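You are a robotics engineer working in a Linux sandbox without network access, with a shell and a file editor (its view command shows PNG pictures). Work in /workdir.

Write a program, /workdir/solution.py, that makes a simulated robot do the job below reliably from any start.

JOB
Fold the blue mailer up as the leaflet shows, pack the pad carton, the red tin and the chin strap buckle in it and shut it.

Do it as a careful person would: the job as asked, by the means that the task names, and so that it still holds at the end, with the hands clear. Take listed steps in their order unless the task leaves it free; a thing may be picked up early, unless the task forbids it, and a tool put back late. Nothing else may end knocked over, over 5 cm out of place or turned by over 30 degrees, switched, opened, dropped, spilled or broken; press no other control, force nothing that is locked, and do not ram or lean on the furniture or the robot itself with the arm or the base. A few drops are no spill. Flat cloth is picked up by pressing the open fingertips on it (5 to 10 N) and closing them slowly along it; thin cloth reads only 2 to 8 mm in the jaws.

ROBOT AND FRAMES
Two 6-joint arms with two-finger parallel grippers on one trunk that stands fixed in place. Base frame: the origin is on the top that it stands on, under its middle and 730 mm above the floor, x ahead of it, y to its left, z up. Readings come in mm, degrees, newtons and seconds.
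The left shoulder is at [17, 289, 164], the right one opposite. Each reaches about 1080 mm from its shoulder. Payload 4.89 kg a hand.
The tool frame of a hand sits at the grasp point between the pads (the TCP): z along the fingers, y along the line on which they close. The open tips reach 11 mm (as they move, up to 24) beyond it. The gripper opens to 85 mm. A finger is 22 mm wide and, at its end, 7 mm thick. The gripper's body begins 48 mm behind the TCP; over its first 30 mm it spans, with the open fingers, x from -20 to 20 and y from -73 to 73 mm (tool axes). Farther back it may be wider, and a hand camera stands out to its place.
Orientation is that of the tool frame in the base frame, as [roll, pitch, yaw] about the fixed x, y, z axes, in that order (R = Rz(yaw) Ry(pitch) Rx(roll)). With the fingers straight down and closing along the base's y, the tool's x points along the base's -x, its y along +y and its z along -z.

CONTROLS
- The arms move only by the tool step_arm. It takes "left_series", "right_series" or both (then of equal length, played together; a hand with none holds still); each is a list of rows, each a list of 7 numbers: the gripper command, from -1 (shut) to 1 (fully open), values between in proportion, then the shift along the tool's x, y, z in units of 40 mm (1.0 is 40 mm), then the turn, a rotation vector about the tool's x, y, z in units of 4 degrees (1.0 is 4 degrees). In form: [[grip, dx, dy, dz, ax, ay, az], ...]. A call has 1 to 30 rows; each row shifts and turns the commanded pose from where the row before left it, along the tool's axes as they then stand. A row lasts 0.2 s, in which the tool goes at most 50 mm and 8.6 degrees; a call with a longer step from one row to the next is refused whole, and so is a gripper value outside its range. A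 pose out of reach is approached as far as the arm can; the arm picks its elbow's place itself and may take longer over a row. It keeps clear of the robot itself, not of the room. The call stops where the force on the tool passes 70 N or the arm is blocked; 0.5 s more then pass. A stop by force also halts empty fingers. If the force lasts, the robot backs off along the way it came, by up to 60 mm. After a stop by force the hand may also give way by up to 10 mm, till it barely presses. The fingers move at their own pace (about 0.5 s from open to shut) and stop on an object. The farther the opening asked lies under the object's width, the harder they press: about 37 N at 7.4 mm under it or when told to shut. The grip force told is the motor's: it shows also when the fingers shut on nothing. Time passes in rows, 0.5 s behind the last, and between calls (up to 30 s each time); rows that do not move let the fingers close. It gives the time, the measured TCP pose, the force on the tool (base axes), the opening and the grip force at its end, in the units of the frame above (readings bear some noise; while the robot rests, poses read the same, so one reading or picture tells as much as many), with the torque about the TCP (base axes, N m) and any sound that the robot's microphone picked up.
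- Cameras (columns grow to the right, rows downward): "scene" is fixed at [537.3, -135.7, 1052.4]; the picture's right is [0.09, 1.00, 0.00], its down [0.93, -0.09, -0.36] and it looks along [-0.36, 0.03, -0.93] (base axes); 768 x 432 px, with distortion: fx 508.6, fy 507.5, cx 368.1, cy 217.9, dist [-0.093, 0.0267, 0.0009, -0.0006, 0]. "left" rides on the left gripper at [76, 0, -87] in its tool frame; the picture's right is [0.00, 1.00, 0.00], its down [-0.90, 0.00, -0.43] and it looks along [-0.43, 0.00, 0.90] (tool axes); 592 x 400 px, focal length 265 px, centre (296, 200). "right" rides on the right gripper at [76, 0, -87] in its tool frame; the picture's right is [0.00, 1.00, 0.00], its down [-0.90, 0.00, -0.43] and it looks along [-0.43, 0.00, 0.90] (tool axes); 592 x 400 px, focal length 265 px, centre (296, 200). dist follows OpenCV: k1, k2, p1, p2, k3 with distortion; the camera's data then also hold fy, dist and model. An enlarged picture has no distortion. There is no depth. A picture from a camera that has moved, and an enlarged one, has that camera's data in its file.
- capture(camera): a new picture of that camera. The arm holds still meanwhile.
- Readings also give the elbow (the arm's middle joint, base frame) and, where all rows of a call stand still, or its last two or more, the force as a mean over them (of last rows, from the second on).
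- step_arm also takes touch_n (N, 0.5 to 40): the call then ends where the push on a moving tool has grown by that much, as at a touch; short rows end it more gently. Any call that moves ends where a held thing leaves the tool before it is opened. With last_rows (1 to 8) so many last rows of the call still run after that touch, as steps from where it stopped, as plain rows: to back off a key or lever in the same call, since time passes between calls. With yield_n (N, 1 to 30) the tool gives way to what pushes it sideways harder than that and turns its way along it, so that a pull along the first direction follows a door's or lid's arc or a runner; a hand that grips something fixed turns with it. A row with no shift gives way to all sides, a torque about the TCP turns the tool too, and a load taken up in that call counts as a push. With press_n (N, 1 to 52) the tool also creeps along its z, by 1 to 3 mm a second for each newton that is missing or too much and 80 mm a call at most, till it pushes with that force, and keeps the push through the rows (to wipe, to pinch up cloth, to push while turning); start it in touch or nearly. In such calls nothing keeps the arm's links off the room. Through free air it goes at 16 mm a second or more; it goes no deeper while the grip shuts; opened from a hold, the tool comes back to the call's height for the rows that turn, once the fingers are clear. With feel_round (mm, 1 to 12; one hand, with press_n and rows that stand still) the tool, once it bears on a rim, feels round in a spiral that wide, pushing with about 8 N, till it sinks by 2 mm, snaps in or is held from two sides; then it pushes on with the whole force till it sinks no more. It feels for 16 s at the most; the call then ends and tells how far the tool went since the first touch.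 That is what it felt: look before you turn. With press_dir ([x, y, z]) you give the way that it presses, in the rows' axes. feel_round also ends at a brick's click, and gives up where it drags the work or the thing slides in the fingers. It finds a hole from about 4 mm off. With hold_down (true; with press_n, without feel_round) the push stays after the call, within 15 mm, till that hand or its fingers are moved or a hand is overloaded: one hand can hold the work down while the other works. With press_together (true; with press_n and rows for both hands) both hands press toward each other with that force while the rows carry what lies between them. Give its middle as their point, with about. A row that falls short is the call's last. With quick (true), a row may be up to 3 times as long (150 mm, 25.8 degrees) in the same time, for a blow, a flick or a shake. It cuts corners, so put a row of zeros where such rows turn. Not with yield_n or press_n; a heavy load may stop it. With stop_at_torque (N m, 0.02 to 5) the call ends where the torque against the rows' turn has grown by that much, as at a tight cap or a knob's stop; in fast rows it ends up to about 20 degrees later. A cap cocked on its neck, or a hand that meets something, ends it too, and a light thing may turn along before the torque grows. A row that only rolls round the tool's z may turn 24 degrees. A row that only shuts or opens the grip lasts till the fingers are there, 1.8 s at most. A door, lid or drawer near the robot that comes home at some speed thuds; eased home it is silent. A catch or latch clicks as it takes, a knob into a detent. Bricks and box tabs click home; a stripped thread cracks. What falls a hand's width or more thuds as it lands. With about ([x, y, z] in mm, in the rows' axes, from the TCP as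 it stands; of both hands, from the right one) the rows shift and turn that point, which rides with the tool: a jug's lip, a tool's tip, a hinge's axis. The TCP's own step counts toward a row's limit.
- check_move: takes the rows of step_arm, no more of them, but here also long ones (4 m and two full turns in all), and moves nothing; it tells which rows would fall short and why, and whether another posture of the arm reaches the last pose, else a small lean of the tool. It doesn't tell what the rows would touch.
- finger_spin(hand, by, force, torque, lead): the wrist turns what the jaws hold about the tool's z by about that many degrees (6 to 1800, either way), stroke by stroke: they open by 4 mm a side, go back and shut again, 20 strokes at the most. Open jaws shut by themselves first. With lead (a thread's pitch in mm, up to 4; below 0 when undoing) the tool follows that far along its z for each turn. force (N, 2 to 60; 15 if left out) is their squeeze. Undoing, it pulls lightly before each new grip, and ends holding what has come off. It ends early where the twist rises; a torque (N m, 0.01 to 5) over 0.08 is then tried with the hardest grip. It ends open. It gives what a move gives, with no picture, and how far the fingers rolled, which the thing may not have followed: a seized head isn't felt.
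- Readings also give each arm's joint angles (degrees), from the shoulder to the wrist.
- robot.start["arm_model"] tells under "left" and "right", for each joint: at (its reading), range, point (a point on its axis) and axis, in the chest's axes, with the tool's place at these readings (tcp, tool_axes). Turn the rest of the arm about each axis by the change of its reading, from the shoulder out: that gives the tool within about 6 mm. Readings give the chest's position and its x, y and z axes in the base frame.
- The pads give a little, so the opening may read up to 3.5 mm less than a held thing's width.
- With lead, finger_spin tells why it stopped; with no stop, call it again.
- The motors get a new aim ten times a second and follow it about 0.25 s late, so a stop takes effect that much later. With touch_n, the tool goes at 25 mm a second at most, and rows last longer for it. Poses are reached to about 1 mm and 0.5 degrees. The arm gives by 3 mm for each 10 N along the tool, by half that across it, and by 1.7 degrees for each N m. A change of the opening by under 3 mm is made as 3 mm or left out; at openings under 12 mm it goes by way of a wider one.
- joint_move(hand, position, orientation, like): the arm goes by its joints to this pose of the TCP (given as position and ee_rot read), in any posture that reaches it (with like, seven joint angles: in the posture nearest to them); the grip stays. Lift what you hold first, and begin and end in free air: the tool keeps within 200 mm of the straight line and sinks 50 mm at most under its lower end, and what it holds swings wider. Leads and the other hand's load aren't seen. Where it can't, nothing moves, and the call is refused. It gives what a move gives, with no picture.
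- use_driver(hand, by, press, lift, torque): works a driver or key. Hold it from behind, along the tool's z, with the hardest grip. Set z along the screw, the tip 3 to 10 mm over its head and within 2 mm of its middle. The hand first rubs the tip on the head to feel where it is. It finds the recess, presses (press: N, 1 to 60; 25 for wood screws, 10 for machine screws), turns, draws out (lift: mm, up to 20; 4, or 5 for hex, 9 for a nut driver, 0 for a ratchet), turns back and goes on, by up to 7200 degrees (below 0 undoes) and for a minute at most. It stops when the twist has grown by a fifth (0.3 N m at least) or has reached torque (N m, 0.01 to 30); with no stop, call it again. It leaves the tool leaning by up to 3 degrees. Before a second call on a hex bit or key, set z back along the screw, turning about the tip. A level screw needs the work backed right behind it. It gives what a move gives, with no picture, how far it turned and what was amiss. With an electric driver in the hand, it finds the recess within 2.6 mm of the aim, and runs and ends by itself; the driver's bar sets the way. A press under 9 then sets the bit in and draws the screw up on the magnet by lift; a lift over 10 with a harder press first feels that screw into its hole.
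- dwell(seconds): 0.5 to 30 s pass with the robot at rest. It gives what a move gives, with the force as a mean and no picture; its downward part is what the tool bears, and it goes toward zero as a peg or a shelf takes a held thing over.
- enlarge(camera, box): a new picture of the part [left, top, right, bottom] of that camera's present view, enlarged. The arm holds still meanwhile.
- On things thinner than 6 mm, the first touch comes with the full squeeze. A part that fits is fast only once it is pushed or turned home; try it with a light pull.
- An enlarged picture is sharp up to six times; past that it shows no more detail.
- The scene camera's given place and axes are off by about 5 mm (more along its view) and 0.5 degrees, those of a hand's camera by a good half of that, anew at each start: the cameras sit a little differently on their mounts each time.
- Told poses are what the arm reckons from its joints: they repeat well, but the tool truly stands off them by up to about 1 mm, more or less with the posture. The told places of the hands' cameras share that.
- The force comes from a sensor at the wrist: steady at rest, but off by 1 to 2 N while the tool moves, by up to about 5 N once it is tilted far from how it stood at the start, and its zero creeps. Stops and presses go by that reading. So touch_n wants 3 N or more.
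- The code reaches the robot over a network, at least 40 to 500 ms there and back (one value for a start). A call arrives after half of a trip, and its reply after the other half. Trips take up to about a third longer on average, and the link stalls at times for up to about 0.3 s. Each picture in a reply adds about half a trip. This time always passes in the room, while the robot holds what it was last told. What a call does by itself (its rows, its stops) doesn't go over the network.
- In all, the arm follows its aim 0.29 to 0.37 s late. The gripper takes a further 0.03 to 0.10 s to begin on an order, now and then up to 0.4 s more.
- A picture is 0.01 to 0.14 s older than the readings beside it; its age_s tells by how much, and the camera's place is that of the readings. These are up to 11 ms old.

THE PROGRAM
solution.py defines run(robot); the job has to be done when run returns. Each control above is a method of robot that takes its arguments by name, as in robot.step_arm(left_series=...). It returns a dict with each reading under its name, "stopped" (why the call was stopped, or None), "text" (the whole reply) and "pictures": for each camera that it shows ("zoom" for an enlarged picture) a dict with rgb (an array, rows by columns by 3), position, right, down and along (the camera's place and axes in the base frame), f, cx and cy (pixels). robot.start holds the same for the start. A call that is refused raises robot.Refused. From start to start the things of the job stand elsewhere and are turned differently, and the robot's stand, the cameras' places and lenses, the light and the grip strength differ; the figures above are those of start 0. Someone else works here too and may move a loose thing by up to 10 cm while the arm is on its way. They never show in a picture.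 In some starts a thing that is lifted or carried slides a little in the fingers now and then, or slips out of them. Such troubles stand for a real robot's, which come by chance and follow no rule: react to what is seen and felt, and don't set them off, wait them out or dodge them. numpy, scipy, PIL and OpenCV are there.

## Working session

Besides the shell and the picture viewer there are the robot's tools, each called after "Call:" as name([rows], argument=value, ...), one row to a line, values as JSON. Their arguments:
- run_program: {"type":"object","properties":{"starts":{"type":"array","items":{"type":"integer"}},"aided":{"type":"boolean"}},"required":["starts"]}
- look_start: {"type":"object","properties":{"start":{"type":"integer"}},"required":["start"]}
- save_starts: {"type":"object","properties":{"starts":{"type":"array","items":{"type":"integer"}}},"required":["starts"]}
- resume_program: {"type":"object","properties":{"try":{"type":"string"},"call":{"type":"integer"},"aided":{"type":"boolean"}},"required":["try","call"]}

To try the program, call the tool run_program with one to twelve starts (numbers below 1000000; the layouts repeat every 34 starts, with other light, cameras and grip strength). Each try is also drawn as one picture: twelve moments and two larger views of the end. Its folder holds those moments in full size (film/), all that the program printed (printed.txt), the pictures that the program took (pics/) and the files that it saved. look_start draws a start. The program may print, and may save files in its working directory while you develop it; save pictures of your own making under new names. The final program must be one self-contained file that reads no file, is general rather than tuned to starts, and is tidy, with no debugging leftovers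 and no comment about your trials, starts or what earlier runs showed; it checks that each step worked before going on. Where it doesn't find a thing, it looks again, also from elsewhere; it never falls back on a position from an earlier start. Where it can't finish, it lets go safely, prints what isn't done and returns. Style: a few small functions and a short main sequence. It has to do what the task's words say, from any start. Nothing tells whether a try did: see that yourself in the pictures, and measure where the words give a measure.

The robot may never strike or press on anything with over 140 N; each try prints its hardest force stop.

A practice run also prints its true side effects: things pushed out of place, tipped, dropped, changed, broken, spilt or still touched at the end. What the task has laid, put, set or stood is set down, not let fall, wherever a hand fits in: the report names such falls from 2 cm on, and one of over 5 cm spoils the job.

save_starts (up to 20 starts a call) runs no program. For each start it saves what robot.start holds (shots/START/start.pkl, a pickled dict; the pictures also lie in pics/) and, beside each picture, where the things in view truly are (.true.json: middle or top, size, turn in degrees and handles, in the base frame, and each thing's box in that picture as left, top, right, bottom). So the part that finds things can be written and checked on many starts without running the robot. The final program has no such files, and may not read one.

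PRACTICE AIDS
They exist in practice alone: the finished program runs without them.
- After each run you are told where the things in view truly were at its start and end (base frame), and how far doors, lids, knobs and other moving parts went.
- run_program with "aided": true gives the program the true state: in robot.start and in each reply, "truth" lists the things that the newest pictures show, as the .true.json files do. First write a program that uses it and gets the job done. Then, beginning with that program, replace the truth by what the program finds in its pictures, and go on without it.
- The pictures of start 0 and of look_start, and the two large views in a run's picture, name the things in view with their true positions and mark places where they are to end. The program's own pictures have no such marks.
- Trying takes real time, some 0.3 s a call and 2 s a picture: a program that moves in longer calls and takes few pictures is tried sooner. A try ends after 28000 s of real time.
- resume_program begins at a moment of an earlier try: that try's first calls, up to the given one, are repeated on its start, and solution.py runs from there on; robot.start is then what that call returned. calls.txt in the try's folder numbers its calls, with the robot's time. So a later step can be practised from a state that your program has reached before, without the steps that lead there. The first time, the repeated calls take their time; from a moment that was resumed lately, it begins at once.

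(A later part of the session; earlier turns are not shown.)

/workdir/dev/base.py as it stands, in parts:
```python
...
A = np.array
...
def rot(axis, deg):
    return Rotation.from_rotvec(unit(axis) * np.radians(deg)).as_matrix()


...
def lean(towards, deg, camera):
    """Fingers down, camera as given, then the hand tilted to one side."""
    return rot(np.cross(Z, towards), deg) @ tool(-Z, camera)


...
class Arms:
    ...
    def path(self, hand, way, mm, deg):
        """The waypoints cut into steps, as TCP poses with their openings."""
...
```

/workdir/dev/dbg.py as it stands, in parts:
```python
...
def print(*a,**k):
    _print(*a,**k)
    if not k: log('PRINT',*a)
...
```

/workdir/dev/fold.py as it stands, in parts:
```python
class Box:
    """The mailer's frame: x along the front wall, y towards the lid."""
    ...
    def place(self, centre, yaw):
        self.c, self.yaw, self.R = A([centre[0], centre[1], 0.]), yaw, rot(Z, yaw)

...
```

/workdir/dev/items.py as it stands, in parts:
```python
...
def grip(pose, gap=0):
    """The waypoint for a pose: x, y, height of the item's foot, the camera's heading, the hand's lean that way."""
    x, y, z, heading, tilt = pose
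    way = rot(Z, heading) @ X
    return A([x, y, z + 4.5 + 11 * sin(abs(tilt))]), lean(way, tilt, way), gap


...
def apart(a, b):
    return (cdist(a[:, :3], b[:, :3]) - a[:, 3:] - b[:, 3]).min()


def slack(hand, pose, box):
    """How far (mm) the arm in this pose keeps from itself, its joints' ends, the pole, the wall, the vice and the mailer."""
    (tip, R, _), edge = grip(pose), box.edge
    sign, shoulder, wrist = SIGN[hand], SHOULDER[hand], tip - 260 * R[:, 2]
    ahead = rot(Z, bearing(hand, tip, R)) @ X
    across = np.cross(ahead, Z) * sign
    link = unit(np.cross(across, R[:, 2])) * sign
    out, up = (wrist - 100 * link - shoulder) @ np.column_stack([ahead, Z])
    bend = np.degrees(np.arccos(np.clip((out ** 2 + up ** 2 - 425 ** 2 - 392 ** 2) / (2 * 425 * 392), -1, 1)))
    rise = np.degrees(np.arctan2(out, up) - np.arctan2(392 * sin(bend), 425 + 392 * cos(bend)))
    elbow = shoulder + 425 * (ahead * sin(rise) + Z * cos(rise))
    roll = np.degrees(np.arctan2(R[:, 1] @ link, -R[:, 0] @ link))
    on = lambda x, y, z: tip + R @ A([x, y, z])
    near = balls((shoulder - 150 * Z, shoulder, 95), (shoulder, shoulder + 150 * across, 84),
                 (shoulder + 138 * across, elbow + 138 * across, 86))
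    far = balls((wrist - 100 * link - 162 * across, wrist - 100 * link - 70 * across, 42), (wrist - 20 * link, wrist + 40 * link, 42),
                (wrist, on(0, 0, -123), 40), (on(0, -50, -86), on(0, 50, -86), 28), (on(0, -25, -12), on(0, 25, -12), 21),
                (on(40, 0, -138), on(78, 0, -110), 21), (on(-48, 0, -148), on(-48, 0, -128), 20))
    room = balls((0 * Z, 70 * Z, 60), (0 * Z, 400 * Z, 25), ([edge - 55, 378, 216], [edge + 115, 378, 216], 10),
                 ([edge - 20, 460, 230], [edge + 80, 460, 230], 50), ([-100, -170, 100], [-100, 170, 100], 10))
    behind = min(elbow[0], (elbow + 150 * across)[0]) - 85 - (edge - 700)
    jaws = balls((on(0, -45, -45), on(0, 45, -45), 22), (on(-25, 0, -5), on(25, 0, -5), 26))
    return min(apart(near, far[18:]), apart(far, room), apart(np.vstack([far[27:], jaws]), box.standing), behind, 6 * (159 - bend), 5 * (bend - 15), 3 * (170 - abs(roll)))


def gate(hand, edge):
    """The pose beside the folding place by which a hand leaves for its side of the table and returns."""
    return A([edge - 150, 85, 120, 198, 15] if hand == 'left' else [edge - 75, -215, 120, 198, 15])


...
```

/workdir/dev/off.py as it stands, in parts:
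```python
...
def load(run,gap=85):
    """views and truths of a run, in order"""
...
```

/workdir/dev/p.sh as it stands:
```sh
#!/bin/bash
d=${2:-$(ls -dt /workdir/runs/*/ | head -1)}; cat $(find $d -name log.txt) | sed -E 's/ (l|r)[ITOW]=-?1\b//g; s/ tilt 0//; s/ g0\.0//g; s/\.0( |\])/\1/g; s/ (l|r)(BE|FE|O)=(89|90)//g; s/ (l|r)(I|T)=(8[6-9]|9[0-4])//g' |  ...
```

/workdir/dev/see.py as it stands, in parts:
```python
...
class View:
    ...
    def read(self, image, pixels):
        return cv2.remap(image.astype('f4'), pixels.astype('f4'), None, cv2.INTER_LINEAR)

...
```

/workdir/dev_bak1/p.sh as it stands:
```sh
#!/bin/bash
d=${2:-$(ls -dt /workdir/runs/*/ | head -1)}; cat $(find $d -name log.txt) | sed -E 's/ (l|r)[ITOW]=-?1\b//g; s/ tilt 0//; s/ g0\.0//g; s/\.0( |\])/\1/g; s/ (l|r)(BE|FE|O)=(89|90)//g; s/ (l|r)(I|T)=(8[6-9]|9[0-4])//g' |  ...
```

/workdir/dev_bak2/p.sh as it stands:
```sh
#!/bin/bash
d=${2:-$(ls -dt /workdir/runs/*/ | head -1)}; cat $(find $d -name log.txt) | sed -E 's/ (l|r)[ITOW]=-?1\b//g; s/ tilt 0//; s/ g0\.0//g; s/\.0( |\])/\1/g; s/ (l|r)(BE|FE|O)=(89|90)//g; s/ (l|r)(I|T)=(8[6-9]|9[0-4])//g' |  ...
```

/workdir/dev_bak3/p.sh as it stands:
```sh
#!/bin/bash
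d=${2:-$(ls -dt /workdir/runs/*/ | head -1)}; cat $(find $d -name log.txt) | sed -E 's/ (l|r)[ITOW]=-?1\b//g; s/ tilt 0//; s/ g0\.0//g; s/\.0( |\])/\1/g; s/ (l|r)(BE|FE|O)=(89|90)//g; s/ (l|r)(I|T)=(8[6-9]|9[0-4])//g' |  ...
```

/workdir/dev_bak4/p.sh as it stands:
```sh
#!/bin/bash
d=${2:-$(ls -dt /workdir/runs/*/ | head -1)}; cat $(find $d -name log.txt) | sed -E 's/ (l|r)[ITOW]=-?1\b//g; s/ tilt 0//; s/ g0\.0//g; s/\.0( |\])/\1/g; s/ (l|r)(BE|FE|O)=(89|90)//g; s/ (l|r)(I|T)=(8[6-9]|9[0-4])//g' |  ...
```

```bash
cd /workdir; cat tmp/g3.py; cat dev/e10.py | head -50; cat dev/sweep.py; cat tmp/g1.py
```

```text
import sys,time,os; sys.path[:0]=['/workdir/dev','/workdir/tmp']
from g1 import layouts
exec(''.join(open(f'/workdir/dev/{f}.py').read() for f in('base','model','see','items','fold')))
np.set_printoptions(suppress=True,precision=0)
rng=np.random.default_rng(int(sys.argv[1])); J=float(sys.argv[2])
if len(sys.argv)>3: GL[:],GR[:]=eval(sys.argv[3])
E400={2,4,8,10,13,14,16,19,23,25,28,32,33}
FOLDED={'front':90,'back':90,**{(n,s):90 for n in('front ear','back ear','outer','ridge','inner') for s in(-1,1)}}
for n,T in layouts().items():
    edge=400 if n in E400 else 350
    m=T['blue mailer']; c0=A(m['centre'][:2]); c1=A([edge-80,-60])
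    b0=Box(); b0.place(c0,m['yaw']); b1=Box(); b1.place(c1+[3,-1]+rng.uniform(-4,4,2),-72+rng.uniform(-2,2)); b1.angles=FOLDED; b0.edge=b1.edge=edge
    far=free_floor([s for t in np.linspace(0,1,6) for s in outlines(c0+t*(c1-c0),m['yaw'],{})]+[s for y in np.arange(m['yaw'],-73,-5) for s in outlines(c1,y,{'front':85})])
    now=free_floor(outlines(c0,m['yaw'],{}))
    far2=free_floor([Item('',330,260).outline(c1,-72)])
    I=[]
    for k,sz in(('pad carton',(80,48)),('red tin',(44,44)),('chin strap buckle',(67,37))):
        if k in T:
            i=Item(k,*sz)
            for _ in range(99):
                i.c=A(T[k]['centre'][:2])+rng.uniform(-J,J,2); i.yaw=T[k]['yaw']+rng.uniform(-J,J); o=i.outline(i.c,i.yaw)
                if now(o)>5 and o[:,0].max()<edge+15 and all(np.hypot(*(j.c-i.c))>66 for j in I) and np.hypot(*(i.c-SHOULDER[i.hand()][:2]))>127 and i.c[0]>0 and np.hypot(*i.c)>110: break
            I.append(i)
    s=f'{n:2d}'; t0=time.time(); worst=99; cnt=0
    try:
      for k,i in enumerate(I+I):
        packing=k>=len(I); O=I[k-len(I)+1:] if packing else [o for o in I if o is not i]; b=b1 if packing else b0
        for _ in range(3):
            if not packing and far(i.outline(i.c,i.yaw))>=10: break
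            pose,w,to=choose_hold(i,O,far2 if packing else far,b,packing); r=access(i.hand(),b,pose); cnt+=1
            if to is None: break
            r=min(r,way_slack(i.hand(),b,pose+LIFT,to+LIFT)); worst=min(worst,r)
            s+=f" | {'WR'[packing]}{i.name[-3:]} r{r:.0f} {pose} w{w} >{to}"
            i.c=to[:2]; i.yaw+=to[3]-pose[3]
        else: worst=-50
    except Failed as e: s+=f' {e} {i.c} {i.yaw:.0f}'; worst=-99
    print(s+f' {time.time()-t0:.1f}s' if worst<5 or time.time()-t0>12 else f'{n}:{cnt}',end='\n' if worst<5 or time.time()-t0>12 else ' ',flush=True)
_look=look
def look(arms,box,hand,*a):
    view=_look(arms,box,hand,*a); m=[t for t in arms.robot.last if t['name']=='blue mailer']
    if m:
        m=m[0]; d=box.c[:2]-m['centre'][:2]; dy=wrap(2*(box.yaw-m['yaw']))/2
        log(f"#{arms.robot.n} LOOK {hand[0]} t={arms.now['t']:.0f} share {box.share:.2f} err {fm(d)} {dy:.1f} {fm(box.angles.values())} |",arms.robot.parts())
        if np.hypot(*d)>3 or abs(dy)>1.5: log('   VISION OFF'); box.place(m['centre'],box.yaw-dy)
    return view
def run(robot):
    robot=Spy(robot); arms=Arms(robot); box=Box()
    items=[Item('pad carton',80,48,(80,48,17),'white','orange',(22,0,51)),Item('red tin',44,44,(44,44,17),'red','red',(-25,27,-53)),Item('chin strap buckle',67,37,(62,30,13),'black','orange',(-9,-8,-9))]
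    S=lambda d: box.angles.update(d)
    try:
        views=survey(arms); find_blank(box,views); fit(box,views,list(arms.mount.values()),(12,8,5,3,2)); box.edge=find_edge(views); box.place(box.c,wrap(box.yaw,90))
        for i in items: search(arms,box,i,views)
        clear_way(arms,box,items)
        raise_front(arms,box,-1); S({'front':86}); stand_off(arms,'left'); look(arms,box,'right')
        slide(arms,box,'right',(box.edge-80,-60),-72); look(arms,box,'right')
        raise_back(arms,box); S({'back':87}); stand_off(arms,'left'); look(arms,box,'right')
        for side in (1,-1):
            h=box.hand(side); stand_off(arms,h); hold_base(arms,box,-side); look(arms,box,h)
            fold_ears(arms,box,side); S({('front ear',side):90,('back ear',side):90}); look(arms,box,h); stand_off(arms,h); look(arms,box,other(h))
        for side in (-1,1):
            h=box.hand(side); stand_off(arms,h)
            tilt_side(arms,box,side); S({('outer',side):35}); look(arms,box,h)
            if side<0: nudge_walls(arms,box,-1); look(arms,box,h)
            raise_side(arms,box,side); roll_side(arms,box,side); press_ridge(arms,box,side)
            S({(n,side):90 for n in('outer','ridge','inner')}); let_go(arms,other(h)); look(arms,box,h)
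        for k,i in enumerate(items): pack(arms,box,i,items[k+1:])
        for side,yaw in ((-1,-128),(1,-58)):
            h=box.hand(side); look(arms,box,other(h)); g=take_front(arms,box,-side,88); turn_box(arms,box,other(h),g,(box.edge-90,-60),yaw); look(arms,box,h)
            if side>0: fold_tuck(arms,box,side); S({'tuck':67}); look(arms,box,h)
            fold_wing(arms,box,side); S({('wing',side):87}); look(arms,box,h); stand_off(arms,h)
            if side>0: turn_box(arms,box,other(h),g,(box.edge-90,-60),-76)
            let_go(arms,other(h))
        look(arms,box,'left'); hold_ridge(arms,box,-1); look(arms,box,'right')
        shut_lid(arms,box,1); S({'lid':90,'tuck':90}); stand_off(arms,'left'); look(arms,box,'right'); stand_off(arms,'right')
    except Failed as e: log('FAILED',e)
    log('real',time.time()-robot.t0,arms.now['t'])
import sys,itertools,os
sys.path[:0]=['/workdir/dev']
from dry import *
import solution as S
S.show=S.snap=S.log=lambda *a,**k:0
LIMIT={'self':20,'arms':15,'vice':10,'pole':20,'back':20}
def trial(fn,start=0):
    f=Fake(start); a=S.Arms(f)
    for h,y in(('left',200),('right',-300)): a.go(h,(A([380,y,250.]),S.DOWN,0))
    f.bad={}; fn(a); B={}
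    for (w,k),v in f.bad.items():
        lim=next((l for n,l in LIMIT.items() if n in k),3)
        if v<lim:
            k=k.split(' (')[0]
            if v<B.get(k,(1e9,))[0]: B[k]=(v,w.split('>')[0].split(':')[0],k)
    return ' '.join(f'{k}={v:.0f}@{w};' for k,(v,w,_) in B.items())
import sys,json,glob,pickle; sys.path[:0]=['/workdir/dev']
from kin import *
from base import *
LIM=A([[-170,170],[-95,112],[2,164],[-66,273],[-170,170],[-175,175]])
def margin(h,tip,R,gap=60,E=350):
    p=tip-R[:,2]*tip_length(gap); o=ik(h,p,R)
    if o is None: return -99,'reach'
    q,c=o; m=np.minimum(q-LIM[:,0],LIM[:,1]-q); m[4]=min(m[4],q[4]-15,165-q[4]); hc=handcaps(p,R)
    x=E+30; vice=[(A([x-85,428,216.]),A([x+85,428,216.]),10),(A([x,420,216.]),A([x,500,216.]),20),(A([x-50,510,240.]),A([x+50,510,240.]),35),(A([x-110,500,150.]),A([x+400,500,150.]),25)]
    s=1 if h=='right' else -1
    ob=[(A([60,420*s,0.]),A([60,420*s,230.]),70)]
    C=c+hc
    return min((m.min()*3,f'q{m.argmin()+1}'),(clear(c[:3],c[5:]+hc)[0]-15,'self'),(clear(C[2:],POLE)[0]-10,'pole'),(clear(C[2:],vice)[0]-10,'vice'),(clear(C[2:],ob)[0]-15,'otherbase'),(min(min(a[0],b[0])-r for a,b,r in C)-(E-700),'wall'))
def layouts():
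    L={}
    for n in range(34):
        T={}
        for f in glob.glob(f'/workdir/shots/{n}/pics/*.true.json'):
            for t in json.load(open(f))['things']: T[t['name']]=t
        L[n]=T
    return L
if __name__=='__main__':
  for n,T in layouts().items():
    s=f'{n:2d}'
    for k in('pad carton','red tin','chin strap buckle'):
        if k not in T: s+=' | '+' '*36; continue
        t=T[k]; c=A([*t['centre'][:2],5.]); yaws={'pad carton':[0,180],'red tin':range(0,360,30),'chin strap buckle':[0,180]}[k]
        s+=' |'
        for h in HANDS:
            best=None
            for l in(0,15,25,35,45,55):
                ms=[]
                for y in yaws:
                    d=rot(Z,t['yaw']+y)@X
                    for sg in(1,-1):
                        R=lean(d*sg,l,d); ms.append(min(margin(h,c,R),margin(h,c+Z*90,R)))
                m=max(ms)
                if best is None or m>best[0]: best=m,l
                if m[0]>10: break
            s+=f" {h[0]}:{best[1]:2d} "+('ok' if best[0][0]>10 else f'{best[0][1]}{best[0][0]:.0f}').ljust(12)
    print(s)
```

```bash
cd /workdir; cat > tmp/w4.py <<'E'
import sys; sys.path[:0]=['/workdir/dev']
from off import *
import inspect
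b=Box(); b.edge=354; b.place((282,-63),-74); b.standing=A([[0,0,0,0.]])
src=open('/workdir/dev/items.py').read()
i=src.index('def slack'); j=src.index('def gate')
t=src[i:j].replace('def slack(hand, pose, box)','def sl2(hand, tip, R, box)').replace('(tip, R, _), edge = grip(pose), box.edge','edge=box.edge').replace('return min(apart(near','return (apart(near')
exec(t)
for P in ((142,392),(150,355),(110,330),(40,320),(100,60),(170,440)):
    res=[]
    for tilt in(15,25,35,45,55,65):
        r=[]
        for az in range(-180,180,10):
            for roll in range(-180,180,15):
                R=lean(rot(Z,az)@X,tilt,rot(Z,az+roll)@X); tip=A([*P,18.])
                if min((tip+R@A([78,0,-110]))[2]-21,(tip+R@A([0,50,-86]))[2]-28,(tip+R@A([0,-50,-86]))[2]-28)<8: continue
                s=sl2('left',tip,R,b); r.append((min(s),az,roll,np.round(s)))
        res.append((tilt,max(r,key=lambda x:x[0]),max([x for x in r if x[2] in(0,-180)],key=lambda x:x[0])))
    print(P)
    for x in res: print('  ',x[0],[round(x[1][0]),*x[1][1:]],[round(x[2][0]),*x[2][1:3]])
E
python3 tmp/w4.py
```

```text
(142, 392)
   15 [-60, -30, -45, array([-60.,  31., 351., -10., -30., 745., 305.])] [-60, -30, 0]
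   25 [-27, -30, 0, array([-27.,  -6., 347.,  35., -21., 738., 106.])] [-27, -30, 0]
   35 [-23, -30, 15, array([-23.,   4., 343., 145.,   3., 718.,  25.])] [-23, -20, 0]
   45 [-21, -20, -180, array([-21.,  -1., 352., 249.,  33., 693., 443.])] [-21, -20, -180]
   55 [-19, -30, -165, array([-19., -19., 339., 336.,  59., 671., 500.])] [-20, -20, -180]
   65 [-29, 20, 165, array([-29., -27., 384., 390.,  77., 656., 445.])] [-32, 20, -180]
(150, 355)
   15 [-36, -40, 0, array([-36.,  43., 318., -30., -26., 741., 121.])] [-36, -40, 0]
   25 [-5, -40, 0, array([ -5.,  49., 313.,  83.,  -4., 723.,  80.])] [-5, -40, 0]
   35 [2, -50, 15, array([  2.,  60., 299., 159.,  21., 702.,  21.])] [2, -40, 0]
   45 [3, -50, -165, array([  3.,  24., 293., 236.,  51., 678., 482.])] [3, -40, -180]
   55 [3, -70, -135, array([  3.,  20., 272., 265.,  67., 664., 445.])] [-3, -60, -180]
   65 [1, -60, -165, array([  1.,  11., 274., 342., 104., 634., 508.])] [-2, -60, -180]
(110, 330)
   15 [-65, -40, -90, array([-61.,  89., 272., -65., -24., 740., 358.])] [-65, -40, 0]
   25 [-11, -70, 0, array([-10., 120., 258.,  24., -11., 729.,  92.])] [-11, -70, 0]
   35 [-6, -60, 0, array([ -6.,  79., 263., 122.,  19., 704.,  51.])] [-6, -60, 0]
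   45 [-4, -60, -180, array([ -4.,  43., 254., 198.,  48., 680., 449.])] [-4, -60, -180]
   55 [-3, -60, -180, array([ -3.,  30., 245., 261.,  77., 656., 465.])] [-3, -60, -180]
   65 [-2, -60, -180, array([ -2.,  44., 238., 316., 105., 633., 479.])] [-2, -60, -180]
(40, 320)
   15 [-40, -120, 0, array([-40.,  76., 232., -22., -32., 746., 161.])] [-40, -120, 0]
   25 [-12, -110, 0, array([-12.,  78., 205.,  80., -11., 729.,  92.])] [-12, -110, 0]
   35 [-7, -100, 0, array([ -7.,  77., 185., 127.,  18., 705.,  51.])] [-7, -100, 0]
   45 [-5, -100, -180, array([ -5.,  47., 184., 162.,  47., 681., 449.])] [-5, -100, -180]
   55 [-4, -100, -180, array([ -4.,   7., 165., 184.,  76., 657., 466.])] [-4, -100, -180]
   65 [-7, -80, 165, array([ -7.,  15., 159., 235., 100., 636., 442.])] [-9, -80, -180]
(100, 60)
   15 [39, 30, 0, array([152.,  39.,  72., 193.,  77., 656., 209.])] [39, 30, 0]
   25 [41, 30, -180, array([136.,  41.,  76., 206.,  69., 662., 298.])] [41, 30, -180]
   35 [42, 20, -165, array([135.,  42.,  79., 241.,  94., 642., 308.])] [40, 20, -180]
   45 [43, 10, -150, array([147.,  43.,  82., 289., 136., 607., 311.])] [38, 10, -180]
   55 [45, 10, -150, array([148.,  45.,  86., 333., 154., 591., 335.])] [39, 10, -180]
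   65 [43, 10, -165, array([155.,  43.,  91., 380., 176., 574., 405.])] [40, 10, -180]
(170, 440)
   15 [-32, -10, 0, array([-32., -11., 412.,  99., -30., 745., 154.])] [-32, -10, 0]
   25 [-17, 30, -15, array([-17., -13., 435., 191.,  -1., 721.,  92.])] [-18, 30, 0]
   35 [-6, 40, -15, array([ -2.,  -6., 436., 246.,  23., 701.,  63.])] [-8, 40, 0]
   45 [1, -40, 60, array([  1.,   5., 400., 255.,  21., 702.,  34.])] [-6, 40, -180]
   55 [4, 40, -45, array([  4.,  25., 444., 339.,  78., 655., 131.])] [-1, 30, -180]
   65 [4, 30, 165, array([  4.,  30., 443., 396., 110., 628., 443.])] [1, 30, -180]
```

```bash
cd /workdir; dev/p.sh 220 runs/046_start72 | sed -n '/== raising the front/,$p' | head -40; for n in $(seq 0 33); do python3 - $n <<'E'
import sys,json,glob
n=sys.argv[1]
for f in glob.glob(f'/workdir/shots/{n}/pics/*scene.true.json'):
    for t in json.load(open(f))['things']:
        if t['name']=='blue mailer': print(n,t['centre'][:2],t['yaw'],end='; ')
E
done
```

```text
== raising the front wall
#23 LOOK r t=60 mv 4.7 0.64/287 err [-0.4 2.8] 0.3 | M[232 57 2] 78 
#33 pry t=84 r[-27 -79.7 62.8] F[-3.3 -5.1 10.6] | M[232 57 2] 78 F=80
  NOTE 38 left hand out of reach, approached as far as the arm can: row 2 (row 2: the arm would meet the robot's body; short by 0 mm and 0 degrees)
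PRINT Interrupted: a pose is out of reach
  NOTE 39 left hand out of reach, approached as far as the arm can: row 1 (row 1: the arm would meet the robot's body; short by 4 mm and 0 degrees)
PRINT Drawing the left hand back: a pose is out of reach
#47 CHECK r t=115 mv 3.4 0.48/281 err [-0.6 0.6] -0.3 front=79:0/42 fe=-14:2/12 fe=-9:1/11 | M[230 58 2] 79 F=38
#49 CHECK r t=117 mv 2.1 0.62/261 err [-0.4 2.5] -0.2 front=93:11/43 fe=-2:6/7 | M[230 58 2] 79 F=38
#51 LOOK r t=119 mv 2.3 0.47/288 err [-0.9 0.5] -0.3 | M[230 58 2] 79 F=38
#57 LOOK r t=139 mv 2.3 0.41/288 err [-0.4 2.6] -0.3 | M[230 58 2] 79 F=38
#67 pry t=163 r[-26.6 -32.6 33.5] F[-0.7 -8.7 4.1] | M[230 58 2] 78 F=140 lFE=-8 rFE=-8
  NOTE 72 left hand out of reach, approached as far as the arm can: row 2 (row 2: the arm would meet the robot's body; short by 0 mm and 0 degrees)
PRINT Interrupted: a pose is out of reach
  NOTE 73 left hand out of reach, approached as far as the arm can: row 1 (row 1: the arm would meet the robot's body; short by 5 mm and 0 degrees)
PRINT Drawing the left hand back: a pose is out of reach
#81 CHECK r t=193 mv 5.6 0.69/259 err [-0.4 2.8] -0 front=72:37/46 fe=-3:8/11 fe=-4:5/10 | M[225 59 2] 79 F=71 lFE=-1 rFE=-1
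#83 CHECK r t=195 mv 0.3 0.67/277 err [-0.4 2.9] 0.1 front=72:37/46 fe=-2:8/11 fe=-5:5/11 | M[225 59 2] 79 F=71 lFE=-1 rFE=-1
#85 LOOK r t=197 mv 2.8 0.41/286 err [-0 0.8] -0.2 | M[225 59 2] 79 F=71 lFE=-1 rFE=-1
#91 LOOK r t=217 mv None 0.08/316 err [-0 0.8] -0.2 | M[225 59 2] 79 F=71 rFE=-1
#93 LOOK r t=219 mv 3.2 0.41/288 err [0 3.5] 0 | M[225 59 2] 79 F=71 rFE=-1
  MOVED 103 blue mailer [225.0, 59.0, 2] 79 -> [215.0, 61.0, 2] 78 0
  STOP 103 stopped in row 3 (left hand): the force on the tool passed its limit at 80 N (the readings are from after the stop); the commanded pose is n
PRINT Interrupted: stopped in row 3 (left hand): the force on the tool passed its limit at 80 N (the readings are from after the stop); the commanded pose is now the measured one
  STOP 104 stopped in row 1 (left hand): the force on the tool passed its limit at 70 N (the readings are from after the stop); the commanded pose is n
PRINT Drawing the left hand back: stopped in row 1 (left hand): the force on the tool passed its limit at 70 N (the readings are from after the stop); the commanded pose is now the measured one
  NOTE 106 left hand out of reach, approached as far as the arm can: row 5 (row 5: the arm would meet the other arm; short by 28 mm and 3 degrees)
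PRINT Drawing the left hand back: a pose is out of reach
  MOVED 108 blue mailer [213.0, 63.0, 2] 74 -> [197.0, 74.0, 2] 75 0
#113 CHECK r t=267 mv 39.9 0.62/231 err [0.4 3.2] -0.3 front=78:34/38 fe=-1:5/6 fe=-5:0/4 | M[197 74 2] 75 F=78 lFE=-1 rFE=-1
== raising the back wall
#117 gripped t=276 r[-27.4 -58.4 30.4] F[0.1 0 -0.1] g2.8 | M[197 74 2] 75 F=85 lFE=-1 rFE=-1
  MOVED 118 blue mailer [197.0, 74.0, 2] 75 -> [316.0, -58.0, 2] -28 0
#123 LOOK r t=294 mv 5.3 0.83/253 err [0.7 1.9] 0.2 | M[318 -57 2] -72 F=78 lFE=-1 rFE=-1
#146 CHECK r t=361 mv 2.8 0.83/233 err [1.1 1.5] 0.6 back=85:52/67 be=-13:12/13 be=-12:9/14 | M[317 -58 2] -73 B=85 F=77 rBE=-11 rFE=-1
== turning ears in
#152 LOOK r t=374 mv 0.6 0.66/237 err [1.2 3] 0.5 | M[317 -59 2] -73 B=84 F=77 lBE=-11 lFE=-1
#173 CHECK r t=431 mv 5.5 0.86/250 err [1.9 1.2] -0.2 front=71:51/58 back=77:55/65 fe=86:17/20 be=85:16/18 | M[319 -58 2] -71 B=76 F=71 rBE=83 rFE=84
== turning ears in
#178 LOOK l t=442 mv 3.5 0.68/235 err [1 -2.1] -0.3 | M[319 -58 2] -71 B=76 F=71 rBE=83 rFE=84
0 [175.0, -87.0] 60.0; 1 [194.0, -33.0] 75.0; 2 [228.0, -16.0] 87.0; 3 [253.0, -30.0] 91.0; 4 [232.0, 57.0] 78.0; 5 [225.0, 10.0] 103.0; 6 [264.0, 57.0] 92.0; 7 [163.0, -19.0] 77.0; 8 [234.0, -94.0] 53.0; 9 [260.0, -99.0] 120.0; 10 [255.0, -20.0] 103.0; 11 [223.0, -59.0] 55.0; 12 [210.0, 54.0] 118.0; 13 [255.0, -90.0] 97.0; 14 [246.0, 5.0] 107.0; 15 [255.0, -113.0] 84.0; 16 [265.0, -80.0] 99.0; 17 [258.0, -18.0] 94.0; 18 [242.0, -80.0] 99.0; 19 [235.0, 5.0] 86.0; 20 [248.0, -29.0] 102.0; 21 [229.0, -31.0] 70.0; 22 [198.0, -20.0] 117.0; 23 [224.0, -164.0] 70.0; 24 [262.0, -208.0] 51.0; 25 [261.0, -16.0] 117.0; 26 [228.0, 17.0] 119.0; 27 [246.0, -157.0] 55.0; 28 [302.0, 55.0] 84.0; 29 [161.0, 23.0] 84.0; 30 [173.0, 13.0] 98.0; 31 [280.0, -154.0] 71.0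; 32 [287.0, -54.0] 97.0; 33 [207.0, -77.0] 126.0; 
```

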